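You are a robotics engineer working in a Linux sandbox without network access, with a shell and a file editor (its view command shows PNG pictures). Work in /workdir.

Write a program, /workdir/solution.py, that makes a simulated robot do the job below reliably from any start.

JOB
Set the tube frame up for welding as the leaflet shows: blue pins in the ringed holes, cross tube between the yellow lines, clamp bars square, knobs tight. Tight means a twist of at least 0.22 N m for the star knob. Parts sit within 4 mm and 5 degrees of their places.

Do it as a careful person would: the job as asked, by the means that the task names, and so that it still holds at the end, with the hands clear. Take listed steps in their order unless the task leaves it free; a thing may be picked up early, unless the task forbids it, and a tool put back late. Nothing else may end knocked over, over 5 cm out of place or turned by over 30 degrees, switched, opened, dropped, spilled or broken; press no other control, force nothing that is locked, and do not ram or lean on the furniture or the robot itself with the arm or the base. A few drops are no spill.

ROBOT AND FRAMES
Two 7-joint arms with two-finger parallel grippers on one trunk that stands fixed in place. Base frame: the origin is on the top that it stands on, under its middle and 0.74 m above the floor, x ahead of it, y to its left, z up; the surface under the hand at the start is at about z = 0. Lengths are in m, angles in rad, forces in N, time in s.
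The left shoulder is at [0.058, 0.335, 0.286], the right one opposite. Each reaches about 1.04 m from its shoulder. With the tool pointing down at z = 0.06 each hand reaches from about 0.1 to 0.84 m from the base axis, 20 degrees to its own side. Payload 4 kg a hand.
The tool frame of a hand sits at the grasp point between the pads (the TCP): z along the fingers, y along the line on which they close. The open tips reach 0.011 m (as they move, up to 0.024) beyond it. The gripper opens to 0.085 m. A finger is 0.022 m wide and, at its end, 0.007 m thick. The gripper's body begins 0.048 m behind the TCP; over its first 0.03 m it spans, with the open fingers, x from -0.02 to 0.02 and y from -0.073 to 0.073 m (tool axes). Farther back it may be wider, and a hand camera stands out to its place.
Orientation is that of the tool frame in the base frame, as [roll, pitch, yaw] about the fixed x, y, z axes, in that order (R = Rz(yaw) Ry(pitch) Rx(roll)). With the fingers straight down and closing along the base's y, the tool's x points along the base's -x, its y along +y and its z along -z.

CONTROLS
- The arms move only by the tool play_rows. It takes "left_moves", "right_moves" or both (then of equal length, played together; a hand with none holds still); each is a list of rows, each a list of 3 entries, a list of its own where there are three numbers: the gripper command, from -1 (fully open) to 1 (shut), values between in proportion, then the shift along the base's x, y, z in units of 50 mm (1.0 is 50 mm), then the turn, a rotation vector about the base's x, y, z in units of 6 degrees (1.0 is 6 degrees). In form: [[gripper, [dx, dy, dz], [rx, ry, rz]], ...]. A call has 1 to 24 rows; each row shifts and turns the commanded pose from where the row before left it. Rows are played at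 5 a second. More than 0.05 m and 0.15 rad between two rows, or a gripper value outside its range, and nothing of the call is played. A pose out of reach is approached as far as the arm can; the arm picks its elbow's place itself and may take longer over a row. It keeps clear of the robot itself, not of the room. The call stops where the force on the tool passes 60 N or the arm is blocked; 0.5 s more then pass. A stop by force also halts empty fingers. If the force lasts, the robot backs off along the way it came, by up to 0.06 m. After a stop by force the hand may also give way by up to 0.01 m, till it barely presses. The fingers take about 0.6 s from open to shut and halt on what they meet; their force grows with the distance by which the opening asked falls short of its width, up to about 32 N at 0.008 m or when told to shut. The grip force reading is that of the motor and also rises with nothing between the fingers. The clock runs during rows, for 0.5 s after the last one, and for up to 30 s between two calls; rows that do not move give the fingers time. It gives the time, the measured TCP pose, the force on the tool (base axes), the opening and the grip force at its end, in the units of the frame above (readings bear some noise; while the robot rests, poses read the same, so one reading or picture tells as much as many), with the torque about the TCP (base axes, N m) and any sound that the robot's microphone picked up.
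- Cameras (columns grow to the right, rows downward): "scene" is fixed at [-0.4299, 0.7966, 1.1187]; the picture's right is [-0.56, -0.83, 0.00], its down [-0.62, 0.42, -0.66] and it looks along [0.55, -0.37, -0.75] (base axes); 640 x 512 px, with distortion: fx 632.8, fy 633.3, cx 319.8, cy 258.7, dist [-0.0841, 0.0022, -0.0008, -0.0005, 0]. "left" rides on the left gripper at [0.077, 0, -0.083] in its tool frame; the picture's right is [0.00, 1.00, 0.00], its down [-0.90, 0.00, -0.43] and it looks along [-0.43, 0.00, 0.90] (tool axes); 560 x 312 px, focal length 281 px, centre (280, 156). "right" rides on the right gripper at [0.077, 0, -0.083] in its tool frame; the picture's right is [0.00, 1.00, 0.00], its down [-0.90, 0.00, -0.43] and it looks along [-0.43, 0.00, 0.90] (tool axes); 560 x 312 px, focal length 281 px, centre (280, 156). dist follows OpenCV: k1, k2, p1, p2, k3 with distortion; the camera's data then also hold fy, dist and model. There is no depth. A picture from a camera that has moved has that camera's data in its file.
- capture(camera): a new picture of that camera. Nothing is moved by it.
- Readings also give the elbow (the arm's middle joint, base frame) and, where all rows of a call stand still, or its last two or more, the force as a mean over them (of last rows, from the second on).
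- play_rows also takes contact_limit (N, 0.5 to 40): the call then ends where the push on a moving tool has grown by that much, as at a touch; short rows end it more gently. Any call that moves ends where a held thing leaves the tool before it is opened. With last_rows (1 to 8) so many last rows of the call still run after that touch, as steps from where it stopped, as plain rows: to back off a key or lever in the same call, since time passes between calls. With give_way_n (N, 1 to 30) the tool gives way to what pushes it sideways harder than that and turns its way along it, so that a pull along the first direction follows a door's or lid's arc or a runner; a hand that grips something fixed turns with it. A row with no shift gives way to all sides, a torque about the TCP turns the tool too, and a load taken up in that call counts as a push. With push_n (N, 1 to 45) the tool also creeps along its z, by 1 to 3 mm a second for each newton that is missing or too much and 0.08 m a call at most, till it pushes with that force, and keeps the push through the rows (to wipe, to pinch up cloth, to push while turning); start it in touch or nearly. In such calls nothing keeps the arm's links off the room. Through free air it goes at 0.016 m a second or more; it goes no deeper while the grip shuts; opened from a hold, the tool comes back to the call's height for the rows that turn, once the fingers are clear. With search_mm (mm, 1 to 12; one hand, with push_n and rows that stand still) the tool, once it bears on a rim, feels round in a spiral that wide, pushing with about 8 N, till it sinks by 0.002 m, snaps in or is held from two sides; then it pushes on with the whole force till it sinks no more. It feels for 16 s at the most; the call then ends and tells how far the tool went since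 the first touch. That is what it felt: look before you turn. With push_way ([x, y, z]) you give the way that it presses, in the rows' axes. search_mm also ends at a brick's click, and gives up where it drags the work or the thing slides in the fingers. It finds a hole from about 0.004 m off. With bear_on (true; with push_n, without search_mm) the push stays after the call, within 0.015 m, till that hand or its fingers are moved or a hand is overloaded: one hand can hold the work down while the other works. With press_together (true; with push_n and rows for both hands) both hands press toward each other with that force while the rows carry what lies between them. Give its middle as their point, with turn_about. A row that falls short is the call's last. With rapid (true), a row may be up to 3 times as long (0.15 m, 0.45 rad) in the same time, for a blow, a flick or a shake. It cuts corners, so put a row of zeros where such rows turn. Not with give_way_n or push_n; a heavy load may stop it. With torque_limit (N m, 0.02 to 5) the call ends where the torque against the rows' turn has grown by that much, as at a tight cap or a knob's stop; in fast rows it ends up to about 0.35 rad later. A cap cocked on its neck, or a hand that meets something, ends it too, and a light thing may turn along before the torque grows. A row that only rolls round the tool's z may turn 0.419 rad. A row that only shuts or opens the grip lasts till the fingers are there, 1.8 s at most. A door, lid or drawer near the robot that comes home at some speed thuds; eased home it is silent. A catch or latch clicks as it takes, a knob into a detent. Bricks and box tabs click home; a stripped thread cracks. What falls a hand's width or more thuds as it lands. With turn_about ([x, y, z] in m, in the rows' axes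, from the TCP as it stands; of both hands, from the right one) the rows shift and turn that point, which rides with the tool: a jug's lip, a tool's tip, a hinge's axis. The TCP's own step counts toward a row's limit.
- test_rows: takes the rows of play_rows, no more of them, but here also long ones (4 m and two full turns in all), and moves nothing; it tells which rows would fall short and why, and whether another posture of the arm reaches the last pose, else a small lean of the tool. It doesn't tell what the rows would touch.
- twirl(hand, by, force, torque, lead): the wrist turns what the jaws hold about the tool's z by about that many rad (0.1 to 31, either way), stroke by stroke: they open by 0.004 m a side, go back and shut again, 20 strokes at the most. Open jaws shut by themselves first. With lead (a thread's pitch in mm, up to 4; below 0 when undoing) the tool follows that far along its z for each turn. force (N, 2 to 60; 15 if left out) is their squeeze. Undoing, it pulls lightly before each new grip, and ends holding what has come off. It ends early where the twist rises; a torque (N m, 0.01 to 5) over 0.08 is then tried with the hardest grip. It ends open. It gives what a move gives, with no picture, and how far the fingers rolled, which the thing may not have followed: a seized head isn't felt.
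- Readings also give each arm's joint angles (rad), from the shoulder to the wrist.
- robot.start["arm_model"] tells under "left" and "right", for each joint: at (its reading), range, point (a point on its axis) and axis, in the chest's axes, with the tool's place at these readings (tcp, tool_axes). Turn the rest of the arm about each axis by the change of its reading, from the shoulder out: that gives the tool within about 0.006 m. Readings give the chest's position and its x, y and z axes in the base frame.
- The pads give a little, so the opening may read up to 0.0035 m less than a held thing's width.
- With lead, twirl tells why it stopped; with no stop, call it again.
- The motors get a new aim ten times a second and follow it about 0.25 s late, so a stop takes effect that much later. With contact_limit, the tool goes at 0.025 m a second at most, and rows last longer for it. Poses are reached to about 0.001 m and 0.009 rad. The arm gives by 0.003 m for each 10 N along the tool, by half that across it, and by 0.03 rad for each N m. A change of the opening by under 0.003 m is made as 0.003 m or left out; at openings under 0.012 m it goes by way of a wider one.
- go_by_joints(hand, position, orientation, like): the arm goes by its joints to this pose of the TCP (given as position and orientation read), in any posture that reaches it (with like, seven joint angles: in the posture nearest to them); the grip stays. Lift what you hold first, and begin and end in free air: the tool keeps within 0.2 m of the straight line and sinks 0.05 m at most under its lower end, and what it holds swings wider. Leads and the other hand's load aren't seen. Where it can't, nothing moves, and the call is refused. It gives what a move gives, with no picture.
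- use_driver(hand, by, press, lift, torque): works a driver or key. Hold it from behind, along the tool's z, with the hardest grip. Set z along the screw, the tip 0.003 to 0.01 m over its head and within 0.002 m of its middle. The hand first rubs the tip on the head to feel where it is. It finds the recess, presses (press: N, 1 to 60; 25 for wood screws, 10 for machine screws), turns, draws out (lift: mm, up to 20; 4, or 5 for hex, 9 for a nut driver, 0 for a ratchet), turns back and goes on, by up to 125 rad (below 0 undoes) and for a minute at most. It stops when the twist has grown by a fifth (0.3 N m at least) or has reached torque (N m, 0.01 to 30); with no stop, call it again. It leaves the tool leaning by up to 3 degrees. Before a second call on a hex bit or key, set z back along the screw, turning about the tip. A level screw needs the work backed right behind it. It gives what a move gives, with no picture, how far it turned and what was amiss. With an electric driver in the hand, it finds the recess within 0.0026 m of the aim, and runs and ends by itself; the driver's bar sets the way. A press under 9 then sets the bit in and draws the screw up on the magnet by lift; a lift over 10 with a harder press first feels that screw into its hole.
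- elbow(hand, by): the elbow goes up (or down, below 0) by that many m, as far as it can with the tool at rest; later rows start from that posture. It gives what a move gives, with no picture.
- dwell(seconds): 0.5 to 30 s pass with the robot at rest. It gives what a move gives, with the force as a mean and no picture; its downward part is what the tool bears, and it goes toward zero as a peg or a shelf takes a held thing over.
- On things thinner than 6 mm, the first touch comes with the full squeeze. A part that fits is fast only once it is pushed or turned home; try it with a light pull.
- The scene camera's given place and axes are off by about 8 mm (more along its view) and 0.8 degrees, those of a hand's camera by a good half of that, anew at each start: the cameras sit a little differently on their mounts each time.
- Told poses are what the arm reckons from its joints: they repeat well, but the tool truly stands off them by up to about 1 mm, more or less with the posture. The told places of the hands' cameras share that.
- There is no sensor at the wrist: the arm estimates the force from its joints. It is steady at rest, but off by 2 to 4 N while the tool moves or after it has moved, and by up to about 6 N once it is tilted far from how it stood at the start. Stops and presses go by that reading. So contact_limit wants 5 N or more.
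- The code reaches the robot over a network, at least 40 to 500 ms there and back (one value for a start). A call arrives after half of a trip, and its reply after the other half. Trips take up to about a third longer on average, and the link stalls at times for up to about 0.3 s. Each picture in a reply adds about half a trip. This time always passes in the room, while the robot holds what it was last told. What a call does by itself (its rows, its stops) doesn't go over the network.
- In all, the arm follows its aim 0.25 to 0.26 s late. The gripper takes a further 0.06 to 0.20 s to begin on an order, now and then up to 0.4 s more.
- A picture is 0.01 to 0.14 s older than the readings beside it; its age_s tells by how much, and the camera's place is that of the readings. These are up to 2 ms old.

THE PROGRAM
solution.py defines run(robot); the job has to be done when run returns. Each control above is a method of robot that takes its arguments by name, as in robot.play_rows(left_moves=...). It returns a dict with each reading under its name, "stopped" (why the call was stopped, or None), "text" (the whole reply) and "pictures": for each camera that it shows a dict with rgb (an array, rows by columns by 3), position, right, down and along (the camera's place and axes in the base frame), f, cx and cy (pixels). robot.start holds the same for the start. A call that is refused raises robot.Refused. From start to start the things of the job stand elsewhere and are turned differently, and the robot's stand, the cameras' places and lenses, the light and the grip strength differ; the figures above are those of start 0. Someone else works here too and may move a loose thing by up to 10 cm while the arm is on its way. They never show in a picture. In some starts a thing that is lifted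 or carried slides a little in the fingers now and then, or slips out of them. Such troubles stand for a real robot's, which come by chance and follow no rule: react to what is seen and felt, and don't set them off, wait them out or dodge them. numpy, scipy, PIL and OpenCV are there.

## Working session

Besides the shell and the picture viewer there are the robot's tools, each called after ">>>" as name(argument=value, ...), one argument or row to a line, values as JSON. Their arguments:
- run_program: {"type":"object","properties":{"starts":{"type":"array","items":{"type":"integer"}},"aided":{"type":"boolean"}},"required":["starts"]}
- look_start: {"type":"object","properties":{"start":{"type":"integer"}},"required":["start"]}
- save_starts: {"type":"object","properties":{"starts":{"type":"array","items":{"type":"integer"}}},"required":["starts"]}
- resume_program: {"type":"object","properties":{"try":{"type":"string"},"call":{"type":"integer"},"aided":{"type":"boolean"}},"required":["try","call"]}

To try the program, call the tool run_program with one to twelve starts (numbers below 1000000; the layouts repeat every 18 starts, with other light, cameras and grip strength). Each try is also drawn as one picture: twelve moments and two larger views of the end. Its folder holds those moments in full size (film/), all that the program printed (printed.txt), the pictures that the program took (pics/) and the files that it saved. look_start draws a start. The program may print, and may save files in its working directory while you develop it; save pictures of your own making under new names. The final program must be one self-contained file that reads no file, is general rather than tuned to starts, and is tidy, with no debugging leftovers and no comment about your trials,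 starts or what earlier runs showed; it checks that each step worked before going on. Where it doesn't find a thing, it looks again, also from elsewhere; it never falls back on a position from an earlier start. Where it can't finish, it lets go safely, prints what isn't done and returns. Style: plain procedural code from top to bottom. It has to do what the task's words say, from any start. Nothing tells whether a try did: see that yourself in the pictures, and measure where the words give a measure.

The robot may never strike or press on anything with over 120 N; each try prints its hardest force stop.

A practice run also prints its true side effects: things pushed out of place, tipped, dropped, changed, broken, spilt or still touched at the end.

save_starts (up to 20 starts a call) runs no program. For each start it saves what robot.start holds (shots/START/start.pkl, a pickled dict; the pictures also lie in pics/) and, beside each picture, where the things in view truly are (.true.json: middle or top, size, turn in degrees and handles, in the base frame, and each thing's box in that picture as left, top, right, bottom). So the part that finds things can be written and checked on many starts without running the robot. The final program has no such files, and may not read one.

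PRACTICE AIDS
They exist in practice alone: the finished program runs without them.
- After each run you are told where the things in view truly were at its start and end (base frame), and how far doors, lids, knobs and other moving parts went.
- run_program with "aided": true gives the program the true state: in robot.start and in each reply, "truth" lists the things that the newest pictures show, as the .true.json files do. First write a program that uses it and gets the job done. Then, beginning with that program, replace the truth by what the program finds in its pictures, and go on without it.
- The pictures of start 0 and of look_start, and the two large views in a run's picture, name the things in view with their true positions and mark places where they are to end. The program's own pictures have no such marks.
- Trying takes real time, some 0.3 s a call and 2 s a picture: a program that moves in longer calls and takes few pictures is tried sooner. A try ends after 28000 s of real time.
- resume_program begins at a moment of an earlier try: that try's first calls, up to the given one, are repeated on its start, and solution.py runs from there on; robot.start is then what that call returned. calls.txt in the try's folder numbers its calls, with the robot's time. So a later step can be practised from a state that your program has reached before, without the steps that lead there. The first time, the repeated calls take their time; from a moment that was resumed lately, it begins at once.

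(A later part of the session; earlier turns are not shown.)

```bash
cd /workdir && cat src/40_plan.py src/50_cal.py
```

```text
# ---------------------------------------------------------------- reach and clearance

def block(at, yaw, half, top, rounding=0.0, slope=0.0):
    """An upright obstacle; its top may rise by slope along its second axis."""
    return np.array([at[0], at[1], yaw, half[0], half[1], top, rounding, slope])


def tall_obstacles():
    """The camera mast, the arms' columns and the leaflet."""
    blocks = [block((0, 0), 0, (0, 0), 0.09, 0.055), block((-0.02, 0), 0, (0.062, 0), 0.125, 0.034),
              block((-0.05, 0), 0, (0.05, 0), 1.5, 0.02)]
    blocks += [block(W.shoulder[hand], 0, (0, 0), 0.36, 0.052) for hand in HANDS]
    return blocks + ([] if W.leaflet is None else [W.leaflet])


def part_block(part):
    """The upright box, or for a round part the cylinder, that holds a part."""
    corners, yaw = corners_of(part), bearing(part.axes[:, 0])
    if part.kind in ROUND:
        return block(part.at, 0, (0, 0), corners[:, 2].max(), np.linalg.norm((corners - part.at)[:, :2], axis=1).max())
    return block(part.at, yaw, np.abs((corners - part.at) @ spin(yaw)).max(axis=0), corners[:, 2].max())


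def part_balls(part):
    """Balls (x, y, z, radius) that roughly fill a part."""
    if part.kind == "pin":
        balls = [(0, 0, 0, 0.0135), (0, 0, -0.019, 0.009)]
    elif part.kind == "knob":
        balls = [(*at, 0.012) for at in circle(0.012, count=5)]
    else:
        reach = HALF[part.kind][0] - 0.01
        balls = [(x, 0, 0, 0.012) for x in np.linspace(-reach, reach, int(reach / 0.008))]
    balls = np.array(balls)
    return np.column_stack([part.at + balls[:, :3] @ part.axes.T, balls[:, 3]])


def obstacles(but=None):
    blocks = tall_obstacles() + [block((0, 0), 0, (2, 2), 0.0)]
    if W.plate is not None:
        blocks.append(block(W.plate, W.plate[2], PLATE_HALF, PLATE_TOP))
        blocks += [block(stud, 0, (0, 0), PLATE_TOP + STUD_HEIGHT, 0.004) for stud in on_plate(STUDS)]
    return np.array(blocks + [part_block(part) for part in W.parts if part is not but])


def block_distances(points, blocks):
    x, y, yaw, length, width, top, rounding, slope = np.transpose(blocks)
    dx, dy = points[..., 0, None] - x, points[..., 1, None] - y
    along, across = dx * np.cos(yaw) + dy * np.sin(yaw), dy * np.cos(yaw) - dx * np.sin(yaw)
    beside = off_corner(np.abs(along) - length, np.abs(across) - width) - rounding
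    above = (points[..., 2, None] - top - slope * np.minimum(across, 0.6 * width)) / np.hypot(1, slope)
    return off_corner(beside, above).min(axis=-1)


def off_corner(one, other):
    """The distance from a square corner, given those from its two faces; inside it is below 0."""
    return np.where((one > 0) & (other > 0), np.hypot(one, other), np.maximum(one, other))


def map_value(image, points):
    return sample(image, (points[..., :2] - MAP_CORNER) / CELL)


def clearance(balls, blocks):
    """The least distance of balls (..., n, 4) from the blocks and from the clutter on the bench."""
    distances = [np.hypot(np.maximum(map_value(image, balls), 0), np.maximum(balls[..., 2] - top, 0))
                 for top, image in W.distance_to.items()]
    return (np.min([block_distances(balls, blocks)] + distances, axis=0) - balls[..., 3]).min(axis=-1)


def tip_length(gap):
    """How far the finger tips reach beyond the TCP."""
    return np.interp(gap, [0.0, 0.025, 0.04, 0.06, 0.085], [0.024, 0.0237, 0.0224, 0.0189, 0.011])


def hand_balls(gap):
    """The gripper and its camera as balls (x, y, z, radius) in the tool frame."""
    tip, balls = tip_length(gap), []
    for side in (-1, 1):
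        for back, radius in ((0.004, 0.004), (0.011, 0.0045), (0.019, 0.006), (0.029, 0.009)):
            balls += [(x * (0.0115 - radius), side * (gap / 2 + radius), tip - back, radius) for x in (-1, 0, 1)]
        balls += [(0, side * (gap / 2 + 0.016), tip - 0.045, 0.016), (0, side * 0.052, -0.063, 0.022),
                  (0, side * 0.02, -0.065, 0.022), (0.06, side * 0.025, -0.16, 0.03)]
    balls += [(0, 0, z, 0.048) for z in (-0.11, -0.16, -0.21, -0.26, -0.31)]
    balls += [(0.082, 0, -0.088, 0.028), (0.055, 0, -0.11, 0.02)]
    return np.array(balls)


def balls_at(poses, balls):
    centres = poses[:, None, :3] + np.einsum("nij,bj->nbi", axes_of(poses), balls[:, :3])
    return np.concatenate([centres, np.broadcast_to(balls[:, 3:], centres.shape[:2] + (1,))], axis=-1)


def wrist_of(hand, poses):
    """Where the wrist is, as seen from the shoulder."""
    return poses[..., :3] - WRIST_BACK * axes_of(poses)[..., 2] - W.shoulder[hand]


def twist_of(hand, poses):
    """The wrist's roll from the middle of its range, where the camera points away from the shoulder."""
    return wrap(poses[..., 3] - bearing(wrist_of(hand, poses).T) - np.pi)


def elbow_over(wrist):
    """Where the elbow is at its highest, as seen from the shoulder."""
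    span, level = np.linalg.norm(wrist, axis=1), np.hypot(wrist[:, 0], wrist[:, 1])
    lift = np.arctan2(wrist[:, 2], level) + np.arccos(
        np.clip((UPPER_ARM ** 2 + span ** 2 - FOREARM ** 2) / (2 * UPPER_ARM * span), -1, 1))
    return UPPER_ARM * np.column_stack([wrist[:, :2] * (np.cos(lift) / level)[:, None], np.sin(lift)])


def ease(hand, poses):
    """How far (about in rad) the arm, elbow up, is from the end of its reach; below 0 is beyond it."""
    axes, wrist = axes_of(poses), wrist_of(hand, poses)
    span, level = np.linalg.norm(wrist, axis=1), np.hypot(wrist[:, 0], wrist[:, 1])
    forearm = unit(wrist - elbow_over(wrist))
    bend = np.arccos(np.clip(np.sum(forearm * axes[:, :, 2], axis=1), -1, 1))
    hinge = np.cross(axes[:, :, 2], forearm)
    roll = np.arctan2(np.sum(hinge * axes[:, :, 0], axis=1), np.sum(hinge * axes[:, :, 1], axis=1))
    mast = MAST - W.shoulder[hand][:2]
    share = np.clip(wrist[:, :2] @ mast.T / level[:, None] ** 2, 0, 1)
    off_mast = np.linalg.norm(share[..., None] * wrist[:, None, :2] - mast, axis=-1).min(axis=1)
    ahead, aside = ((wrist + W.shoulder[hand])[:, :2] * np.sign(W.shoulder[hand][:2])).T
    room = np.min([span - 0.252, 0.72 - span, level - 0.15, off_mast - 0.08, np.maximum(ahead, aside) - 0.05], axis=0)
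    return np.min([8 * room, 1.97 - bend, bend - 0.25, 2.92 - np.abs(roll), 2.8 - np.abs(bearing(wrist.T))], axis=0)


def plain_posture(hand, pose):
    """Roughly the joint angles that reach a pose with the elbow up."""
    wrist, sign = wrist_of(hand, pose), 1 if hand == "right" else -1
    upper = elbow_over(wrist[None])[0] / UPPER_ARM
    forearm = unit(wrist - UPPER_ARM * upper)
    angles = (sign * bearing(wrist), np.arcsin(upper @ heading(bearing(wrist))), 0.0, np.arccos(upper @ forearm), 0.0,
              np.arccos(forearm @ axes_of(pose)[:, 2]), sign * twist_of(hand, pose))
    return [float(angle) for angle in angles]


# ---------------------------------------------------------------- ways through the air

def swing(hand, start, end, bow=0.0):
    """Poses round the shoulder from start to end, the wrist rolling the way that its range allows."""
    first, last = ([np.hypot(*wrist_of(hand, pose)[:2]), bearing(wrist_of(hand, pose)), pose[2],
                    twist_of(hand, pose), *pose[4:]] for pose in (start, end))
    share = np.linspace(0, 1, 401)
    radius, round_, z, twist, lean, roll = (first + np.outer(share, np.subtract(last, first))).T
    radius = radius + bow * np.sin(np.pi * share)
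    poses = np.column_stack([radius * np.cos(round_), radius * np.sin(round_), z, twist + round_ + np.pi, lean, roll])
    poses[:, :2] += W.shoulder[hand][:2] + WRIST_BACK * axes_of(poses)[:, :2, 2]
    steps = np.diff(poses, axis=0)
    way = np.cumsum(np.maximum(np.linalg.norm(steps[:, :3], axis=1) / 0.03, np.linalg.norm(steps[:, 3:], axis=1) / 0.09))
    count = int(np.ceil(way[-1] + 1e-6))
    return poses[1 + np.minimum(np.searchsorted(way, np.arange(1, count + 1) * way[-1] / count), 399)]


def crossings(hand, start, end):
    """Ways across: straight, bowed, and where the mast is in the way, tucked in by the arm's own column."""
    for bow in (0.0, -0.06, 0.06, -0.13, 0.13):
        yield swing(hand, start, end, bow)
    ends = np.array([start, end])
    rounds, past_mast = bearing(wrist_of(hand, ends).T), abs(bearing(MAST[0] - W.shoulder[hand][:2])) - 0.35
    if np.abs(rounds).max() > past_mast and min(start[2], end[2]) > 0.165:
        for radius, twist in itertools.product((0.2, 0.175), (*twist_of(hand, ends), -1.5, 1.5)):
            tucked = [upright(hand, W.shoulder[hand] + radius * heading(round_), start[2], twist) for round_ in rounds]
            yield np.vstack([swing(hand, *leg) for leg in zip([start] + tucked, tucked + [end])])


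def way_between(hand, start, goal, balls, blocks):
    """A clear way from start to goal: up, across and down; None if there is none."""
    ends = np.array([start, goal])
    room = clearance(balls_at(ends, balls), blocks) - 0.002
    head_room = (block_distances(balls_at(ends, balls), tall_obstacles()) - balls[:, 3]).min() - 0.003
    least_ease = min(0.0, ease(hand, ends).min() - 0.03)
    margins = (0.02, 0.01) if head_room > 0.004 else (0.02, 0.01, head_room)
    for margin, height in itertools.product(margins, (0.0, 0.1, 0.115, 0.13, 0.15, 0.17, 0.2, 0.24, 0.29, 0.34)):
        first, last = (raised(pose, max(height - pose[2], 0)) for pose in ends)
        wanted = np.minimum(margin, [room[0], max(head_room, 0.004), room[1]])
        if clearance(balls_at(np.array([first, last]), balls), blocks).min() < wanted[1]:
            continue
        for across in crossings(hand, first, last):
            legs = [line(start, first, 0.03), across, line(last, goal, 0.03)]
            if all(ease(hand, leg).min() >= least_ease and clearance(balls_at(leg, balls), blocks).min() >= need
                   for leg, need in zip(legs, wanted)):
                poses = np.vstack([start] + legs)
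                return poses[1:][np.abs(wrap(np.diff(poses, axis=0))).max(axis=1) > 2e-4]
    return None


def laden(gap, held):
    return hand_balls(gap) if held is None else np.vstack([hand_balls(gap), part_balls(held)])


def route(hand, goal):
    return way_between(hand, pose_now(hand), goal, laden(opening(hand), W.held[hand]), obstacles())


def arrived(hand, goal):
    miss = difference(goal, pose_now(hand))
    return np.linalg.norm(miss[:3]) < 0.006 and np.linalg.norm(miss[3:]) < 0.05


def swivel(hand):
    """How far the elbow has swung out of the arm's upright plane."""
    return abs(W.now[hand + "_joint angles"][2])


def go_plainly(hand, goal):
    """Go by the joints to a pose, into the posture with the elbow up."""
    try:
        note(W.robot.go_by_joints(hand=hand, position=goal[:3].tolist(), like=plain_posture(hand, goal),
                                  orientation=Rotation.from_matrix(axes_of(goal)).as_euler("xyz").tolist()))
    except W.robot.Refused:
        return
    heed(hand, W.now["stopped"])


def straighten(hand, allowed=0.45):
    """Bring the elbow back up; it wanders as the wrist rolls."""
    if swivel(hand) > allowed:
        note(W.robot.elbow(hand=hand, by=0.3))
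        heed(hand)
    room = clearance(balls_at(pose_now(hand)[None], laden(opening(hand), W.held[hand])), obstacles())[0]
    if swivel(hand) > 1.5 * allowed and room > 0.008 + 0.02 * swivel(hand) ** 2:
        go_plainly(hand, pose_now(hand))


def can_follow(hand, way):
    """Ask the robot whether it can follow a way without meeting itself or a joint's end."""
    return "fall short" not in W.robot.test_rows(**{hand + "_moves": rows_through(hand, way, 0.04)[:24]})["text"]


def follow(hand, way):
    for stretch in np.array_split(way, len(way) // 22 + 1) if len(way) else ():
        if not can_follow(hand, stretch):
            straighten(hand, 0.1)
            if not can_follow(hand, stretch):
                unwind(hand)
                raise OutOfReach("the %s arm can't follow its way" % hand)
        heed(hand, play(hand, rows_through(hand, stretch, 0.04) + [still_row(hand)]))
        if not arrived(hand, stretch[-1]):
            must_shift(hand, stretch[-1], 0.01)
        if not arrived(hand, stretch[-1]):
            unwind(hand)
            raise OutOfReach("the %s hand fell short" % hand)
        straighten(hand)


def travel(hand, goal):
    way = route(hand, goal)
    if way is None:
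        raise OutOfReach("there is no clear way for the %s hand" % hand)
    follow(hand, way)


def upright(hand, point, z, twist):
    """The pose with the fingers down over a point and this roll of the wrist."""
    return np.array([*point[:2], z, wrap(bearing(point - W.shoulder[hand]) + np.pi + twist), 0.0, 0.0])


def parking_pose(hand, twist):
    """High over the bench on the hand's own side."""
    point = W.shoulder[hand] + 0.44 * heading(1.1 if hand == "left" else -0.8)
    return upright(hand, point, 0.35, np.clip(twist, -2.3, 2.3))


def unwind(hand):
    """If the elbow has swung far out, take the arm up and by its joints back to its own side."""
    if swivel(hand) > 0.8:
        must_shift(hand, raised(pose_now(hand), 0.36 - pose_now(hand)[2]), 0.03)
        if pose_now(hand)[2] > 0.25:
            go_plainly(hand, parking_pose(hand, W.now[hand + "_joint angles"][6] * (1 if hand == "right" else -1)))


def park(hand):
    unwind(hand)
    try:
        travel(hand, parking_pose(hand, twist_of(hand, pose_now(hand))))
    except OutOfReach:
        must_shift(hand, raised(pose_now(hand), 0.36 - pose_now(hand)[2]), 0.03)
        go_plainly(hand, parking_pose(hand, twist_of(hand, pose_now(hand))))
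        travel(hand, parking_pose(hand, twist_of(hand, pose_now(hand))))


def take_over(hand):
    """Give the bench to this hand: the other one gets out of its way."""
    if W.active != hand:
        park(HANDS[1 - HANDS.index(hand)])
        W.active = hand
    W.plate = W.plate_for.get(hand, W.plate)


# ---------------------------------------------------------------- the plate, the cameras' mounts and the leaflet

def find_plate():
    places = np.zeros((0, 2))
    for x, y, lean in ((0.33, 0.11, -0.25), (0.40, 0.0, -0.25), (0.28, 0.2, -0.25), (0.3, -0.05, 0.0), (0.42, 0.15, 0.0)):
        travel("right", np.array([x, y, 0.35, 0.0, lean, 0.0]))
        view = look("right")
        places = np.vstack([places, ring_candidates(view)])
        W.plate = plate_from_rings(places)
        if W.plate is not None:
            return view
    raise Trouble("the jig plate was not found")


def calibrate(hand):
    """Measure the plate's place and the error of this hand's camera mount from views of the holes."""
    side = np.sign(twist_of(hand, pose_now(hand)))
    views = []
    for u, v, z, twist in ((0, -0.02, 0.28, 2.6), (-0.09, -0.04, 0.15, 2.5), (0.09, -0.04, 0.15, 2.5),
                           (0, 0, 0.15, 1.3), (0, 0, 0.15, 0.0), (0, 0, 0.15, -1.3), (0, 0, 0.15, -2.5)):
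        try:
            travel(hand, upright(hand, on_plate((u, v)), z, side * twist))
        except OutOfReach:
            continue
        views.append(look(hand))
    if len(views) < 5:
        raise Trouble("the %s hand can't get over the jig" % hand)

    def misses(x):
        return np.concatenate([(project(mounted(view, x[3:]), on_plate(marks, plate=x[:3])) - pixels).ravel()
                               for view, (marks, pixels) in zip(views, seen)] + [x[3:] / 0.02])

    first = plate_from_rings(ring_candidates(views[0]))
    x = np.concatenate([W.plate if first is None else first, W.mount[hand]])
    for count, reach in ((1, 6), (3, 8), (4, 14), (7, 14), (7, 3)):
        seen = [plate_marks(mounted(view, x[3:]), x[:3], reach) for view in views[:count]]
        x = least_squares(misses, x, loss="soft_l1", f_scale=0.4, x_scale=0.01).x
    if sum(len(marks) >= 6 for marks, _ in seen) < 5 or np.median(np.abs(misses(x))) > 0.4:
        raise Trouble("the %s camera could not be calibrated" % hand)
    W.plate, W.plate_for[hand], W.mount[hand] = x[:3], x[:3], x[3:]
    W.white[hand] = W.white[hand] * plate_colour(views)
    return [corrected(view) for view in views]


def plate_colour(views):
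    """The cast of the grey plate between its holes."""
    spots = on_plate(HOLES[(HOLES < HOLES.max(axis=0)).all(axis=1)] + 0.025)
    colours = np.vstack([sample(view.smooth, project(view, spots))[in_view(view, project(view, spots))] for view in views])
    colours = colours[colours.sum(axis=1) >= np.quantile(colours.sum(axis=1), 0.33)]
    return np.median(colours / colours.mean(axis=1, keepdims=True), axis=0)


def leaflet_block(at, yaw):
    """The leaflet by the middle of its lower edge: a sheet that leans back by 30 degrees."""
    return block(at + 0.0965 * heading(yaw + np.pi / 2), yaw, (0.21, 0.0965), 0.167, slope=1.732)


def find_leaflet(views):
    """Find the pale sheet that stands behind the plate by its outline against the bench."""
    across, up = np.linspace(-0.19, 0.19, 14), np.linspace(0.02, 0.16, 7)
    edges = np.array([(u, 0.0, 0, 1) for u in across] + [(-0.21, s, 1, 0) for s in up] + [(0.21, s, -1, 0) for s in up])
    sheet = np.array([[1, 0, 0], [0, 0.5, 0.866]])
    inside, outside = (edges[:, :2] + 0.007 * edges[:, 2:]) @ sheet, (edges[:, :2] - 0.007 * edges[:, 2:]) @ sheet
    places = on_plate([(u, v) for u in np.arange(-0.16, 0.161, 0.006) for v in np.arange(0.13, 0.33, 0.005)]) * [1, 1, 0]
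    reds = [np.log(view.smooth[..., 0] + 10) for view in views]
    best = (0.0, None)
    for yaw in W.plate[2] + np.radians(np.arange(-16, 17, 2)):
        total, count = 0.0, 0.0
        for view, red in zip(views, reds):
            near, far = (project(view, places[:, None] + points @ spin(yaw).T) for points in (inside, outside))
            shown = in_view(view, near) & in_view(view, far)
            total += (shown * np.clip(sample(red, near) - sample(red, far), -0.4, 0.4) / 0.4)
            count += shown
        score = (total / np.maximum(count, 1)).mean(axis=1)
        if score.max() > best[0]:
            best = (score.max(), leaflet_block(places[score.argmax()], yaw))
    return best[1] if best[0] > 0.5 else None


def begin(robot):
    W.robot, W.plate, W.plate_for, W.leaflet, W.parts, W.active = robot, None, {}, None, [], "left"
    W.mount = {hand: np.zeros(6) for hand in HANDS}
    W.white = {hand: np.ones(3, np.float32) for hand in HANDS}
    W.grip = {hand: -1.0 for hand in HANDS}
    W.held = {hand: None for hand in HANDS}
    W.heights = np.full(MAP_POINTS.shape[:2], CLUTTER_TOP)
    W.distance_to = {CLUTTER_TOP: np.zeros(MAP_POINTS.shape[:2], np.float32)}
    W.last_seen, W.ruled_out, W.sought, W.came_from, W.in_doubt = {}, [], set(), None, False
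    W.refused = {hand: [] for hand in HANDS}
    W.grips = {kind: grips_for(kind) for kind in HALF}
    W.places = job_places()
    note(robot.start)
    W.shoulder = {hand: np.add(robot.start["chest position"], robot.start["arm_model"][hand]["point"][0]) * [1, 1, 0]
                  + robot.start["chest position"][2] * UP for hand in HANDS}
```

```bash
cd /workdir && cat src/60_grip.py src/65_move.py
```

```text
# ---------------------------------------------------------------- choosing how to hold a part

def grips_for(kind):
    """The ways to hold a part: the tool's place and axes in the part's frame, the width held, and a cost."""
    faces = [(0, 0)] + {"pin": [(0, np.pi)], "knob": [(0, np.pi)], "cross tube": []}.get(kind, [(np.pi / 2, 0), (-np.pi / 2, 0)])
    yaws = {"pin": (0,), "knob": (np.pi / 2, -np.pi / 2, 0, np.pi)}.get(kind, (0, np.pi))
    leans = (0, 0.2, 0.4, 0.55) + ((0.8, 1.02, 1.15, 1.37, 1.56) if kind in ROUND else ())
    offsets = {"long tube": (0, 0.025, 0.05, 0.08), "short tube": (0, 0.03, 0.042), "cross tube": (0, 0.02, 0.05),
               "clamp bar": (0, 0.025, 0.05, 0.072)}.get(kind, (0,))
    above = {"pin": (0.004, 0.007), "knob": (0.007, 0.004), "clamp bar": (0.002,)}.get(kind, (0.004,))
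    grips = []
    for face, yaw, lean, offset, rise in itertools.product(faces, yaws, both_ways(leans), both_ways(offsets), above):
        frame, axes = turned([*face, 0]), axes_of([0, 0, 0, yaw, lean, 0])
        _, width, height = np.abs(HALF[kind] @ frame)
        if face[0]:
            rise = 0.011
        tips = rise - height + 0.011 * abs(np.sin(lean))
        ahead = (rise / 2 - tips) * abs(np.tan(lean))
        if kind in ROUND:
            ahead = max(ahead, 0.009 - rise * (kind == "pin") - 0.011 * np.cos(lean))
        if kind == "knob":
            three_lobes = abs(np.sin(yaw)) > 0.5
            width, offset = 0.0213, frame[0, 0] * (0.0014 if three_lobes else 0.0045)
            if (three_lobes and abs(lean) > (0.3 if face[1] else 0.5)) or (face[1] and rise > 0.005):
                continue
            if not three_lobes and abs(lean) > 0.3:
                ahead = max(ahead, 0.009 * np.cos(lean))
        at = [offset, 0, tips] + ahead * np.sign(lean) * heading(yaw) - tip_length(2 * width) * axes[:, 2]
        near_end = HALF[kind][0] - offset * np.cos(yaw + np.pi)
        camera = at + axes @ [0.082, 0, -0.088]
        if kind in ROUND or camera[2] > 0.055 or abs(camera[0]) > HALF[kind][0] + 0.04:
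            cost = (0.8 * min(abs(lean), 1.15) ** 2 + 6 * abs(offset) + 2 * (abs(offset) > 0.06) + 0.1 * (rise != above[0])
                    + 0.3 * (kind == "knob") * abs(np.cos(yaw)) + 0.3 * (kind == "short tube" and near_end > 0.075))
            grips.append((frame @ at, frame @ axes, round(2 * width, 4), cost))
    for side, offset in itertools.product((-1, 1), (0, -0.005, 0.005)) if kind == "pin" else ():
        end_to_end = turned([side * np.pi / 2, 0, 0]) @ FINGERS_DOWN
        grips.append(([offset, 0, -0.008] + end_to_end[:, 2] * (0.005 - tip_length(0.038)), end_to_end, 0.038, 2.0))
    return SimpleNamespace(**dict(zip(("at", "axes", "width", "cost"), map(np.array, zip(*grips)))))


def both_ways(values):
    return sorted({side * value for value in values for side in (-1, 1)})


def alike_turns(kind, setting_down):
    """The turns about its own z that make no difference to a part."""
    count = {"pin": 16, "knob": 16 if setting_down else 5, "long tube": 1, "short tube": 1}.get(kind, 2)
    return np.array([spin(2 * np.pi * k / count) for k in range(count)])


def hold_costs(hand, part, lying, setting_down, play):
    """For each grip and alike turn: the tool's pose on a part, and what it costs (inf where it can't be had).

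    lying is the known part that is meant, and so no obstacle; play is how much wider the jaws stand.
    """
    grips, frames = W.grips[part.kind], part.axes @ alike_turns(part.kind, setting_down)
    at, axes = part.at + np.einsum("sij,gj->gsi", frames, grips.at), frames @ grips.axes[:, None]
    poses, costs = np.zeros(at.shape[:2] + (6,)), np.full(at.shape[:2], np.inf)
    blocks = obstacles(lying)
    blocks = blocks[[block_distances(part.at, other[None]) < 0.33 for other in blocks]]
    for width in np.unique(grips.width):
        some = (axes[..., 2, 2] < -0.35) & (np.abs(axes[..., 2, 1]) < 0.85) & (grips.width == width)[:, None]
        if not some.any():
            continue
        poses[some] = pose_of(at[some], axes[some])
        reach = np.full(some.shape, -1.0)
        reach[some] = np.minimum(ease(hand, poses[some]), ease(hand, raised(poses[some], HOVER)))
        some &= reach > 0.03
        if not some.any():
            continue
        low, over, high = (clearance(balls_at(raised(poses[some], rise), hand_balls(width + play)), blocks)
                           for rise in (0, 0.006, HOVER))
        cost = (3 * np.maximum(0.35 - reach[some], 0) + 120 * np.maximum(0.0075 - over, 0) + 20 * np.maximum(0.02 - high, 0)
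                + 1.5 * (1 + axes[some][:, 2, 2]) + 3 * np.abs(axes[some][:, 2, 1]) + refused_cost(hand, poses[some]))
        costs[some] = np.where((low > 0.001) & (high > 0.004), cost, np.inf)
    return poses, costs


def refused_cost(hand, poses):
    """A cost for being like a pose at which this arm has failed."""
    cost = np.zeros(len(poses))
    for pose in W.refused[hand]:
        apart = np.linalg.norm(wrist_of(hand, poses) - wrist_of(hand, pose), axis=1) / 0.07
        cost += 1.5 * np.exp(-apart ** 2 - (wrap(poses[:, 3] - pose[3]) / 0.8) ** 2)
    return cost


def on_edge(part):
    """Whether a tube or bar has rolled off the side that it belongs on."""
    return part.kind not in ROUND and abs(part.axes[2, 1]) > 0.5


def tipping(part):
    """Whether a tube or bar stands on a corner, so that it tips when it is let go."""
    return on_edge(part) and abs(part.axes[2, 1]) < 0.9


def release_play(target):
    return 0.004 if tipping(target) else RELEASE_PLAY


def best_move(hand, part, picks, target, screwed=False):
    """The cheapest way for this hand to take a part and set it down as the target; None if there is none."""
    grips, (pick_poses, pick_costs) = W.grips[part.kind], picks
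    put_poses, put_costs = hold_costs(hand, target, part, True, release_play(target))
    if screwed:
        put_costs[grips.axes[:, 2, 2] > -0.999] = np.inf
    roll = np.abs(twist_of(hand, pick_poses.reshape(-1, 6)).reshape(pick_costs.shape)[:, :, None]
                  - twist_of(hand, put_poses.reshape(-1, 6)).reshape(put_costs.shape)[:, None])
    total = grips.cost[:, None, None] + pick_costs[:, :, None] + put_costs[:, None] + 0.04 * roll
    grip, pick, put = np.unravel_index(np.argmin(total), total.shape)
    if np.isinf(total.min()):
        return None
    return SimpleNamespace(hand=hand, part=part, grip=grip, pick=pick_poses[grip, pick], put=put_poses[grip, put],
                           target=target, cost=total.min() + 0.1 * (hand != W.active))


def direct_moves(part, place, play):
    moves = [best_move(hand, part, hold_costs(hand, part, part, False, play), target_of(place, hand), place.kind == "knob")
             for hand in HANDS]
    return [move for move in moves if move]


def free_spots(part):
    """Free spots of the bench, the handiest first."""
    spots = on_plate([(u, v) for u in np.arange(-0.48, 0.49, 0.04) for v in np.arange(-0.32, 0.2, 0.04)]) * [1, 1, 0]
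    room = clearance(np.pad(spots + 0.005 * UP, ((0, 0), (0, 1)))[:, None], things_on_bench(part))
    chosen = []
    for k in np.argsort(np.linalg.norm(spots - on_plate((0, 0)), axis=1) - 1.5 * np.minimum(room, 0.09)):
        if room[k] > 0.05 and all(np.linalg.norm(spots[k] - spot) > 0.1 for spot in chosen):
            chosen.append(spots[k])
    return chosen[:8]


def things_on_bench(but):
    return np.array([other for other in obstacles(but) if other[5] > 0])


def rests_for(part):
    """How a part may be let go on the bench, and how it then lies, as turns from upright; the best first.

    A tube or bar that has rolled over can't be turned all the way back; it is let go where it tips the right way.
    """
    if part.kind in ROUND:
        tilts = (0, np.pi / 2, np.pi) if part.kind == "pin" else (0, KNOB_SLANT, np.pi / 2, np.pi)
        return [(turned([0, -tilt, 0]),) * 2 for tilt in tilts]
    rolls = np.array([(0, 0), (0.66, 0), (np.pi / 2, np.pi / 2)]) * np.sign(part.axes[2, 1])
    return [(turned([loosed, 0, 0]), turned([rest, 0, 0])) for loosed, rest in (rolls[1:] if on_edge(part) else rolls[:1])]


def detour_moves(part, place, play):
    """Moves to a free spot, where the part lies better and can be got at."""
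    picks, moves = {hand: hold_costs(hand, part, part, False, play) for hand in HANDS}, []
    hands = [hand for hand in HANDS if np.isfinite(picks[hand][1]).any()]
    for rank, turns in enumerate(rests_for(part) if hands else ()):
        yaws = [0] if part.kind in ROUND and abs(turns[0][2, 2]) > 0.99 else W.plate[2] + np.arange(8) * np.pi / 4
        for spot, yaw in itertools.product(free_spots(part), yaws):
            loosed, rest = (new_part(part.kind, spot, spin(yaw) @ turn) for turn in turns)
            for pose in (loosed, rest):
                pose.at[2] = 0.004 * tipping(pose) - corners_of(pose)[:, 2].min()
            if clearance(part_balls(rest), things_on_bench(part)) > 0.02:
                first = [move for move in (best_move(hand, part, picks[hand], loosed) for hand in hands) if move]
                onward = [move.cost for move in direct_moves(rest, place, PICK_PLAY)] if first else []
                for move in first:
                    move.cost += rank + min(onward, default=4.0 if rest.axes[2, 2] > part.axes[2, 2] + 0.3 else 10.0)
                moves += first
            if sum(move.cost < 10.0 for move in moves) > 8:
                return moves
    return moves


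def has_way(move):
    """Whether there is a clear way to the part, and with it to its target."""
    hand, grips = move.hand, W.grips[move.part.kind]
    over_pick, over_put, width = raised(move.pick, HOVER), raised(move.put, HOVER), grips.width[move.grip]
    laden_balls = laden(width, as_held(move.part.kind, move.grip))
    if way_between(hand, pose_now(hand), over_pick, hand_balls(width + move.play), obstacles()) is None:
        W.refused[hand].append(move.pick)
    elif way_between(hand, over_pick, over_put, laden_balls, obstacles(move.part)) is None:
        W.refused[hand] += [move.pick, move.put]
    else:
        return True
    return False


def as_held(kind, grip):
    """A part in the tool's frame, in this grip."""
    at, axes = W.grips[kind].at[grip], W.grips[kind].axes[grip]
    return new_part(kind, -at @ axes, axes.T)


def choose_move(parts, place, ways=(direct_moves, detour_moves), plays=(PICK_PLAY, 0.008)):
    """A move that takes one of the parts to the place, or else nearer to that; None if there is none."""
    for moves_for, play in itertools.product(ways, plays):
        for _ in range(6):
            moves = [move for part in parts for move in moves_for(part, place, play)]
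            if not moves:
                break
            move = min(moves, key=lambda move: move.cost)
            move.play, move.place = play, place if moves_for is direct_moves else None
            if has_way(move):
                return move
    return None


# ---------------------------------------------------------------- picking up and setting down

def settle(hand, goal):
    """Shift to a pose, and again while the hand stays off it."""
    for gain in (1.0, 1.0, 0.6, 0.6, 0.6):
        miss = difference(goal, pose_now(hand))
        if np.linalg.norm(miss[:2]) < 0.0004 and abs(miss[2]) < 0.001 and np.abs(miss[3:]).max() < 0.008:
            return
        must_shift(hand, pose_now(hand) + gain * miss, 0.015)


def feel_to(hand, goal, step, force):
    """Move gently toward a pose till something is felt; returns how far off the hand is then."""
    for _ in range(3):
        before = pose_now(hand)
        stop = shift(hand, goal, step, contact_limit=force)
        heed(hand, stop if stop and "as much as was asked" not in stop else None)
        if not stop or np.linalg.norm((pose_now(hand) - before)[:3]) < 0.0015:
            break
    return np.linalg.norm((goal - pose_now(hand))[:3])


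def pose_to_hold(part, held, near):
    """The tool pose closest to near at which the held part would lie as this one does."""
    turns = alike_turns(part.kind, False)
    if part.kind == "pin" or (part.kind == "knob" and not part.views):
        turns = np.array([spin(np.radians(k)) for k in range(360)])
    axes = part.axes @ turns @ held.axes.T
    axes = axes[np.argmax(np.einsum("nij,ij->n", axes, axes_of(near)))]
    return pose_of(part.at - axes @ held.at, axes)


def held_in_room(hand):
    pose, held = pose_now(hand), W.held[hand]
    return new_part(held.kind, pose[:3] + axes_of(pose) @ held.at, axes_of(pose) @ held.axes)


def set_held(hand, part):
    pose = pose_now(hand)
    W.held[hand] = new_part(part.kind, (part.at - pose[:3]) @ axes_of(pose), axes_of(pose).T @ part.axes)


def look_again(hand, part):
    """Measure a part once more from right above it, since someone may have moved it."""
    view = look(hand)
    seen = fitted(part, [view], FLAT)
    change = seen.at - part.at
    if seen.quality < 0.6 or np.linalg.norm(change) > 0.005:
        for other in loose(part.kind):
            if other is not part and is_gone(other, [view]):
                mislaid(other)
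        mislaid(part)
        find_parts([view], part.kind)
        for other in loose(part.kind):
            other.sure &= not any(other_view is view for other_view in other.views)
        raise Trouble("the %s is no longer where it was" % part.kind)
    if part.kind == "long tube":
        change -= part.axes[:, 0] * (change @ part.axes[:, 0])
    part.at, part.axes = part.at + change, seen.axes
    update_map(view)


def take_hold(move):
    """Go to a part and shut the jaws on it."""
    hand, part = move.hand, move.part
    held, width = as_held(part.kind, move.grip), W.grips[part.kind].width[move.grip]
    take_over(hand)
    set_jaws(hand, width + move.play)
    try:
        travel(hand, raised(move.pick, HOVER))
        look_again(hand, part)
        pose = pose_to_hold(part, held, move.pick)
        if not can_follow(hand, line(pose_now(hand), pose, 0.02)):
            raise OutOfReach("the %s hand can't get down to the %s" % (hand, part.kind))
    except OutOfReach:
        W.refused[hand].append(move.pick)
        raise
    settle(hand, raised(pose, corners_of(part)[:, 2].max() - pose[2] + tip_length(width) + 0.006))
    part.sure = False
    if feel_to(hand, pose, 0.005, 12) > 0.003:
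        W.refused[hand].append(move.pick)
        raise Trouble("the fingers met something beside the %s" % part.kind)
    set_jaws(hand, 0.0)
    narrowest = 0.02 if part.kind == "knob" and not move.place else width - 0.0035
    if not narrowest < opening(hand) < width + 0.0035:
        W.refused[hand].append(move.pick)
        raise Trouble("the %s was not gripped" % part.kind)
    forget(part)
    set_held(hand, part)
    W.held[hand].at[1], W.held[hand].axes = held.at[1], held.axes
    W.came_from = (held_in_room(hand), pose_now(hand))


def lift(hand, step=0.02):
    must_shift(hand, raised(pose_now(hand), HOVER), step)


def let_go(hand):
    """Open the jaws a little and draw the hand clear; returns the part as it was left."""
    part, fingers = held_in_room(hand), axes_of(pose_now(hand))[:, 2]
    W.held[hand] = None
    W.parts.append(part)
    set_jaws(hand, opening(hand) + release_play(part))
    if tipping(part):
        must_shift(hand, moved(pose_now(hand), -0.03 * unit(fingers * [1, 1, 0]) + 0.001 * UP), 0.004)
    lift(hand)
    return part


def measure_in_hand(hand):
    """Find how the held part sits between the fingers; if not about as it was gripped, it has slid or swung."""
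    view, part, axes = look(hand), held_in_room(hand), axes_of(pose_now(hand))
    seen = fitted(part, [view], AS_GRIPPED, frame=axes)
    slid = np.linalg.norm(seen.at - part.at) > 0.003
    if slid or seen.quality < 0.6:
        shifts = (0, -0.006, 0.006)[:1 if part.kind == "long tube" else 3]
        guesses = [new_part(part.kind, part.at + axes @ (x, 0, z), turned(swung * axes[:, 1]) @ part.axes)
                   for x, z, swung in itertools.product(shifts, (0, 0.006), (0, -0.2, 0.2))]
        other = max((fitted(guess, [view], SLID, frame=axes) for guess in guesses), key=quality)
        seen = other if other.quality > max(seen.quality + (0.05 if slid else 0.3), 0.85) else seen
    if seen.quality > 0.6:
        set_held(hand, seen)


def lower(hand, goal, rim):
    """Lower the held part onto its seat, feeling round for that if the part lands on a rim this high."""
    feel_to(hand, raised(goal, -0.003), 0.002, 10)
    if pose_now(hand)[2] > goal[2] + 0.003 and rim:
        play(hand, [still_row(hand)] * 3, push_n=14, search_mm=5, push_way=[0, 0, -1])
        feel_to(hand, raised(pose_now(hand), goal[2] - 0.003 - pose_now(hand)[2]), 0.002, 10)
        if pose_now(hand)[2] > goal[2] + 0.4 * rim:
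            raise Trouble("the %s would not go down into its place" % W.held[hand].kind)


def screw_on(hand):
    """Turn the held knob, which is on its stud, till it is tight."""
    for _ in range(7):
        stop = note(W.robot.twirl(hand=hand, by=15, lead=KNOB_PITCH, torque=KNOB_TORQUE))["stopped"]
        if stop:
            break
    W.grip[hand] = 1 - opening(hand) / 0.0425
    if "torque asked" not in (stop or ""):
        let_go(hand)
        raise Trouble("the knob did not come tight: %s" % stop)


def set_down(hand, target, near, place=None):
    """Carry the held part to a target, lower it till it rests, and let go; returns it as it was left."""
    aside = np.zeros(3) if place is None else spin(W.plate[2]) @ place.aside
    rim = RIM[target.kind] if over_plate(target.at) or in_pin_block(target) else 0.0
    try:
        travel(hand, raised(near, HOVER))
        measure_in_hand(hand)
        goal = pose_to_hold(target, W.held[hand], near)
        if not can_follow(hand, line(pose_now(hand), goal, 0.02)):
            raise OutOfReach("the %s hand can't get down with the %s" % (hand, target.kind))
    except OutOfReach:
        W.refused[hand].append(near)
        raise
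    settle(hand, raised(moved(goal, aside), max(rim + 0.006, 0.012)))
    if place is not None and place.kind == "knob":
        lower(hand, raised(goal, KNOB_THREAD), rim - KNOB_THREAD)
        screw_on(hand)
    else:
        lower(hand, raised(moved(goal, aside), -0.003 * tipping(target)), rim)
    if aside.any():
        slide_to(hand, moved(goal, -0.3 * aside))
    return let_go(hand)


def slide_to(hand, goal):
    """Slide the held part on its seat to a pose, or till it meets something."""
    goal = raised(goal, pose_now(hand)[2] - goal[2])
    for gain in (1.0, 0.8, 0.6):
        miss = difference(goal, pose_now(hand))
        along = abs(miss[:3] @ held_in_room(hand).axes[:, 0])
        if gain == 1.0 or along > 0.0003 or abs(miss[3]) > 0.012:
            feel_to(hand, pose_now(hand) + gain * miss, 0.001, 12)


def carry(move):
    take_hold(move)
    lift(move.hand, 0.012)
    return set_down(move.hand, move.target, move.put, move.place)


def adjust(move):
    """Put right a part that is nearly in its place, without lifting it."""
    hand = move.hand
    take_hold(move)
    if move.part.kind == "knob":
        screw_on(hand)
    else:
        goal = pose_to_hold(move.target, W.held[hand], pose_now(hand))
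        slide_to(hand, moved(goal, -0.3 * spin(W.plate[2]) @ move.place.aside))
    return let_go(hand)


def set_free(hand):
    """Lower whatever is still between the fingers onto what is under it, and open them."""
    if W.held[hand] is not None:
        part, W.held[hand] = held_in_room(hand), None
        mislaid(part)
        if opening(hand) > 0.006:
            shift(hand, raised(pose_now(hand), -part.at[2]), 0.004, contact_limit=8)
    set_jaws(hand, max(opening(hand) + RELEASE_PLAY, 0.04))


def fishing_move(spot, play):
    """A move that takes a lump of a knob's size from as near this spot as the fingers can get."""
    steps = both_ways((0, 0.006, 0.012, 0.018))
    for offset in sorted(itertools.product(steps, steps, (0, 0.008, 0.016, 0.024, 0.032)), key=np.linalg.norm):
        lump = new_part("knob", spot + spin(W.plate[2]) @ offset, spin(W.plate[2]))
        if any(hold_costs(hand, lump, lump, False, play)[1].min() < 1.5 for hand in HANDS):
            return choose_move([lump], W.places[-1], (detour_moves,), (play,))
    return None


def room_to_lift(hand, pose):
    poses = line(raised(pose, 0.02), raised(pose, HOVER), 0.01)
    return clearance(balls_at(poses, laden(opening(hand), W.held[hand])), things_on_bench(None)).mean()


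def fish_out(kind, spot, play):
    """Take a pin or knob by feel, where no proper grip can be had, and leave it on a free spot."""
    move = fishing_move(spot, play)
    if move is None:
        raise Trouble("the fingers can't get at the %s" % kind)
    hand = move.hand
    take_over(hand)
    W.refused[hand].append(move.pick)
    set_jaws(hand, W.grips["knob"].width[move.grip] + play)
    travel(hand, raised(move.pick, HOVER))
    settle(hand, raised(move.pick, 0.04))
    feel_to(hand, move.pick, 0.004, 8)
    set_jaws(hand, 0.0)
    set_held(hand, new_part(kind, spot, np.eye(3)))
    W.in_doubt, W.came_from = True, None
    feel_to(hand, max((moved(pose_now(hand), aside) for aside in circle(0.02, 0.002, 8)),
                      key=lambda pose: room_to_lift(hand, pose)), 0.004, 8)
    lift(hand, 0.012)
    travel(hand, raised(move.put, HOVER))
    set_free(hand)
    lift(hand)
```

```bash
cd /workdir && cat src/70_job.py; cat dev/drop.py dev/mkresume.py dev/sum.sh
```

```text
# ---------------------------------------------------------------- the job

def job_places():
    """The parts' places on the jig, in the leaflet's order."""
    def place(kind, uv, height, yaw=0.0, aside=(0.0, 0.0)):
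        return SimpleNamespace(kind=kind, uv=uv, height=height, yaw=yaw, aside=np.append(aside, 0), part=None, tries=0)

    return ([place("pin", ring, 0.011) for ring in RINGS]
            + [place("long tube", (0, side * 0.0775), 0.01, np.pi * (side < 0), (0, -side * 0.0025)) for side in (1, -1)]
            + [place("short tube", (side * 0.1275, 0), 0.01, -side * np.pi / 2) for side in (1, -1)]
            + [place("cross tube", (0, 0), 0.01, np.pi / 2)]
            + [place("clamp bar", stud, 0.025, np.pi / 2) for stud in STUDS]
            + [place("knob", stud, 0.042) for stud in STUDS])


def target_of(place, hand):
    plate = W.plate_for[hand]
    return new_part(place.kind, on_plate(place.uv, place.height, plate), spin(plate[2] + place.yaw))


def loose(*kinds):
    return [part for part in W.parts if part.kind in kinds and not any(place.part is part for place in W.places)]


def close_views(hand, points, count, avoid=()):
    """Views of points from close by, each from another side."""
    views = list(avoid)
    for _ in range(count):
        view, _ = go_and_look(hand, points, 0.21, np.zeros(len(points)), views)
        if view is not None:
            views.append(view)
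    return views[len(avoid):]


def examine(part):
    """Work out afresh how a part lies from two close views; it is forgotten if they don't show it."""
    for hand in sorted(HANDS, key=lambda hand: hand != W.active):
        take_over(hand)
        views = close_views(hand, spine_of(part), 2)
        if len(views) == 2:
            break
    forget(part)
    first, seen = len(W.parts), measured(part, views)
    if seen.quality < 0.9 or seen.shown < 0.8:
        find_parts(views, part.kind, fallen=True)
    if seen.quality > 0.7 and all(other.quality < seen.quality for other in W.parts[first:] if other.kind == part.kind):
        W.parts[first:] = [seen]
    for other in W.parts[first:]:
        other.sure = len(other.views) == len(views) and np.linalg.norm(other.at - part.at) < 0.04 + 0.6 * HALF[part.kind][0]
    if not any(same_part(part, other) for other in W.parts[first:]):
        W.ruled_out.append(part)
        mislaid(part)
    for view in views:
        update_map(view)


def around(point, radius):
    points = np.array([(x, y, 0) for x in np.linspace(-1, 1, 7) for y in np.linspace(-1, 1, 7) if np.hypot(x, y) < 1.1])
    return points * radius + [point[0], point[1], 0.025]


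def all_found(kind):
    return sum(part.sure for part in known(kind)) == COUNT[kind]


def jig_views():
    return [registered(view) for view in scan(W.active, on_plate(HOLES, 0.02), 0.24)]


def search_jig():
    """Look for a knob that has fallen onto the jig; if it can't be made out how it lies, take it off by feel."""
    spot = odd_spot(review())
    views = [] if spot is None else [registered(view) for view in close_views(W.active, around(spot, 0.03), 3)]
    spot = odd_spot(views)
    if spot is None:
        return
    guesses = [seated(place, views) for place in W.places[-2:] if place.part is None]
    guesses += [guess for view in views[:2] for guess in round_part_at(view, views, "knob", project(view, spot), True)]
    guesses = [guess for guess in guesses if guess.quality > 0.75 and np.linalg.norm((guess.at - spot)[:2]) < 0.03]
    if not guesses:
        return fish_out("knob", spot - 0.006 * UP, WIDE_PLAY)
    W.parts.append(max(guesses, key=quality))
    W.parts[-1].sure = True


def search(kind):
    """Look for missing parts: round where one was last, then on their side of the bench, then everywhere."""
    if kind == "knob" and kind in W.last_seen and over_plate(W.last_seen[kind], 0.07):
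        search_jig()
    own = "left" if kind in TUBES else "right"
    areas = [(W.active, around(W.last_seen[kind], radius), nearest)
             for radius, nearest in ((0.11, 0.27), (0.24, 0.34)) if kind in W.last_seen]
    areas += [(own, bench_points(*SIDE[own]), 0.3)]
    areas += [(hand, bench_points(*span, -0.4, 0.42), 0.33) for hand, span in (("right", (-0.2, 0.7)), ("left", (-0.7, 0.3)))]
    W.ruled_out = []
    for hand, points, nearest in () if all_found(kind) else areas:
        views = []
        for fallen in (False, True):
            take_over(hand)
            views += scan(hand, points, nearest, views)
            for part in [part for part in loose(*COUNT) if fallen and is_gone(part, views)]:
                mislaid(part)
                find_parts(views, part.kind, fallen)
            for _ in range(4):
                find_parts(views, kind, fallen)
                doubtful = [part for part in loose(kind) if not part.sure]
                if all_found(kind):
                    return
                if not doubtful:
                    break
                for part in doubtful:
                    examine(part)
    W.last_seen[kind] = on_plate((0, 0))


def misplacement(part, target):
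    """How far a part is off: along, across and up (m), and its turn (rad)."""
    axis = 2 if part.kind in ROUND else 1
    facing = part.axes[:, axis] @ target.axes[:, axis]
    turn = np.arccos(min(1.0, facing if part.kind in ROUND + MITRED else abs(facing)))
    return np.abs(np.append((part.at - target.at) @ target.axes, turn))


def allowance(place):
    """How far off a part may be. The long tubes have to be exact for the short ones to go in between."""
    open_ends = any(other.kind == "short tube" and other.part is None for other in W.places)
    if place.kind == "long tube" and open_ends and place.tries < 5:
        return np.array([0.0007, 0.0012, 0.0025, 0.012])
    return np.array([0.003, 0.0025, 0.003, 0.04])


def seated(place, views):
    """The part that the views show in or right by a place, with how well they show it."""
    target = target_of(place, W.active)
    return max((fitted(new_part(place.kind, target.at, spin(turn) @ target.axes), views, SEATED)
                for turn in (np.arange(5) * 0.25 if place.kind == "knob" else [0.0])), key=quality)


def check_place(place, part, views):
    """Look at a part that should be in its place, from more sides if need be, and note whether it is."""
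    target, limit = target_of(place, W.active), allowance(place)
    exact, own = limit[0] < 0.001, []
    least = 0.78 if exact or place.kind == "pin" else 0.6
    while True:
        seen = seated(place, own if exact else views + own)
        clear = seen.quality > least and seen.shown > (0.85 if exact else 0.2)
        good = clear and (misplacement(seen, target) < limit).all()
        more = [] if good or (clear and own) or len(own) > 1 else close_views(W.active, spine_of(target), 1, own)
        if not more:
            break
        own += map(registered, more)
    part.sure, part.quality, part.shown = seen.quality > 0.78 or good, seen.quality, seen.shown
    if part.sure:
        part.at, part.axes, part.views = seen.at, seen.axes, seen.views
    place.part = part if good else None


def clamped(place):
    """Whether a tight knob holds the part of this place, so that it is not to be touched."""
    knobs = [other for other in W.places if other.kind == "knob" and other.part is not None]
    return any(place.kind in MITRED or np.allclose(place.uv, knob.uv) for knob in knobs)


def review(everything=False):
    """Make sure that what has been placed is still in place; returns the views of the jig."""
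    views = jig_views()
    for place in [place for place in W.places if place.part is not None and (everything or not clamped(place))]:
        check_place(place, place.part, views)
    W.in_doubt = False
    return views


def nearly_placed(part, place):
    height = RIM["knob"] + 0.002 if part.kind == "knob" else 0.003
    reach = 0.004 if part.kind in ROUND else 0.015
    return part.kind == place.kind and (misplacement(part, target_of(place, W.active)) < (reach, reach, height, 0.25)).all()


def in_some_place(part):
    return any(nearly_placed(part, place) for place in W.places)


def bring(parts, place, ways=(direct_moves, detour_moves)):
    """Move one of the parts to the place, or else to where it can better be got at."""
    move = choose_move(parts, place, ways)
    if move is None and (place.kind not in ROUND or in_some_place(parts[0])):
        raise Trouble("no way was found to move the %s" % place.kind)
    if move is None:
        mislaid(parts[0])
        corners = corners_of(parts[0])
        fish_out(place.kind, np.append((corners.min(axis=0) + corners.max(axis=0))[:2] / 2, parts[0].at[2]), 0.008)
    elif move.place is None:
        carry(move)
    else:
        part = adjust(move) if nearly_placed(move.part, place) else carry(move)
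        place.tries += 1
        check_place(place, part, [registered(look(move.hand))])


def fill(place):
    """Do the next thing toward filling a place. What has fallen onto the jig is dealt with first."""
    kind = place.kind
    doubtful = [part for part in W.parts if not part.sure and (part.kind == kind or over_plate(part.at, 0.03))]
    strays = [part for part in loose(*COUNT) if over_plate(part.at, 0.03) and part.at[2] > 0.035 and not in_some_place(part)]
    there = [part for part in loose(kind) if nearly_placed(part, place)]
    if doubtful:
        examine(doubtful[0])
    elif not (strays or all_found(kind) or (kind in W.sought and loose(kind))):
        search(kind)
        W.sought.add(kind)
        if not loose(kind):
            raise Trouble("no %s was found" % kind)
    elif W.in_doubt:
        review()
    elif strays:
        W.in_doubt = True
        if there or strays[0].kind != kind:
            bring(strays[:1], next(other for other in W.places if other.kind == strays[0].kind), (detour_moves,))
        else:
            bring(strays[:1], place)
    elif there and kind != "knob" and (misplacement(there[0], target_of(place, W.active)) < allowance(place)).all():
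        place.part = there[0]
    else:
        bring(there or [part for part in loose(kind) if not in_some_place(part)] or loose(kind), place)


def recover(hand):
    """Get a hand free after trouble: what it still holds is put back, and it is lifted clear."""
    if W.held[hand] is not None:
        W.in_doubt |= bool(over_plate(pose_now(hand)[:3], 0.12))
        try:
            heed(hand, W.now["stopped"] if "left the tool" in (W.now["stopped"] or "") else None)
            if W.came_from is not None:
                must_shift(hand, raised(pose_now(hand), max(0.14 - pose_now(hand)[2], 0.0)))
                set_down(hand, *W.came_from)
        except Trouble:
            set_free(hand)
    if W.held[hand] is not None or W.grip[hand] > 0.9:
        set_free(hand)
    shift(hand, raised(pose_now(hand), max(0.14 - pose_now(hand)[2], 0.0)))


def attempt(step, *arguments):
    """Do a step and tell whether it went through; after trouble the hand is got free."""
    try:
        step(*arguments)
        return True
    except (Trouble, W.robot.Refused) as trouble:
        print("Trouble: %s." % trouble)
    recover(W.active)
    return False


def survey(hand):
    """Calibrate a hand's camera, and find the parts on its side of the bench."""
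    take_over(hand)
    first = [] if W.plate_for else [find_plate()]
    views = calibrate(hand)
    if W.leaflet is None:
        W.leaflet = find_leaflet(views + [corrected(view) for view in first])
    for view in views:
        update_map(view)
    views = views[:1] + scan(hand, bench_points(*SIDE[hand]))
    for kind in ("long tube",) if hand == "left" else ("pin", "clamp bar", "knob"):
        find_parts(views, kind)


def set_up():
    """Fill the places in their order, and look the jig over before each clamping step."""
    troubles, reviewed = 0, set()
    for _ in range(150):
        place = next((place for place in W.places if place.part is None), None)
        if place is None or troubles > 10 or place.tries > 12:
            return
        if place.kind in ("clamp bar", "knob") and place.kind not in reviewed:
            reviewed.add(place.kind)
            W.in_doubt = True
        if not attempt(fill, place):
            troubles += 1 if loose(place.kind) else 2
        elif place.part is not None:
            troubles = 0


def run(robot):
    begin(robot)
    if all(any(attempt(survey, hand) for _ in range(3)) for hand in ("right", "left")):
        set_up()
        attempt(review, True)
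    attempt(park, W.active)
    for place in W.places:
        if place.part is None:
            print("Not done: the %s at (%.3f, %.3f) on the jig." % (place.kind, *place.uv))

# ---- dev: deliberate drops
D.cap=3200
def _run_drop(robot):
    D.rng=np.random.default_rng(int(np.asarray(robot.start['pictures']['scene']['rgb']).sum()))
    D.mode=MODE or 'AB'[D.rng.integers(2)]; D.dropped={}; print('DROP mode',D.mode)
    _orig_run(robot)
_orig_run=_run; _run=_run_drop
_follow=follow
def follow(hand,way):
    held=W.held[hand]
    if held is not None and getattr(D,'armed',False) and len(way)>2:
        D.armed=False; k=int(D.rng.integers(1,len(way)))
        _follow(hand,way[:k]); rows=rows_through(hand,way[k:k+2],0.04)
        for r in rows: r[0]=float(1-(opening(hand)+0.02)/0.0425)
        L('DROP',P(held_in_room(hand)))
        play(hand,rows); set_jaws(hand,0.0); heed(hand); raise Trouble('dev drop')
    _follow(hand,way)
_carry=carry
def carry(move):
    D.armed=False
    if move.place is not None:
        key=id(move.place); p={'A':{'pin':.6,'long tube':.5,'short tube':.5,'cross tube':.7},'B':{'clamp bar':.8,'knob':1.0}}[D.mode].get(move.place.kind,0)
        if key not in D.dropped: D.dropped[key]=1; D.armed=D.rng.random()<p
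    return _carry(move)
_fill=fill
def fill(place):
    if D.mode=='A' and place.kind=='clamp bar' and not W.in_doubt: raise SystemExit('mode A done')
    return _fill(place)
MODE=None
# usage: mkresume.py 020_start73:444 ...   -> dev/resume_gen.py (append after dev/log.py)
import sys,base64
S=[base64.b64encode(open('/workdir/runs/%s/state_%s.pkl'%tuple(a.split(':')),'rb').read()).decode() for a in sys.argv[1:]]
open('/workdir/dev/resume_gen.py','w').write('''
import base64
STATES=%r
def _run(robot):
    begin(robot)
    ds=[pickle.loads(gzip.decompress(base64.b64decode(s))) for s in STATES]
    d=min(ds,key=lambda d:sum(np.linalg.norm(np.subtract(d['now'][h+'_position'],robot.start[h+'_position'])) for h in HANDS))
    for k,v in d.items():
        if k not in ('now','truth'): setattr(W,k,v)
    D.cap=W.now['t']+700; D.kind=next(p.kind for p in W.places if p.part is None)
    set_up(); attempt(review,True); attempt(park,W.active)
_fill=fill
def fill(place):
    if D.kind=='pin' and place.kind!='pin': raise SystemExit('pins done')
    return _fill(place)
'''%S)
#!/bin/bash
# short digest of a run batch
for d in /workdir/runs/$1_start*; do echo "== $(basename $d) $(grep END $d/printed.txt)"; grep -h "Trouble\|Not done\|Letting\|Traceback\|Error\|SystemExit\|search\|examine\|BAD\|adjust\|unwind\|DETOUR\|fish\|odd\|REFUSED\|DROP\|thud" $d/printed.txt | sed 's/ | err.*//; s/ pick \[.*\] play/ play/' | cut -c1-${2:-120} | head -${3:-14}; done
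```

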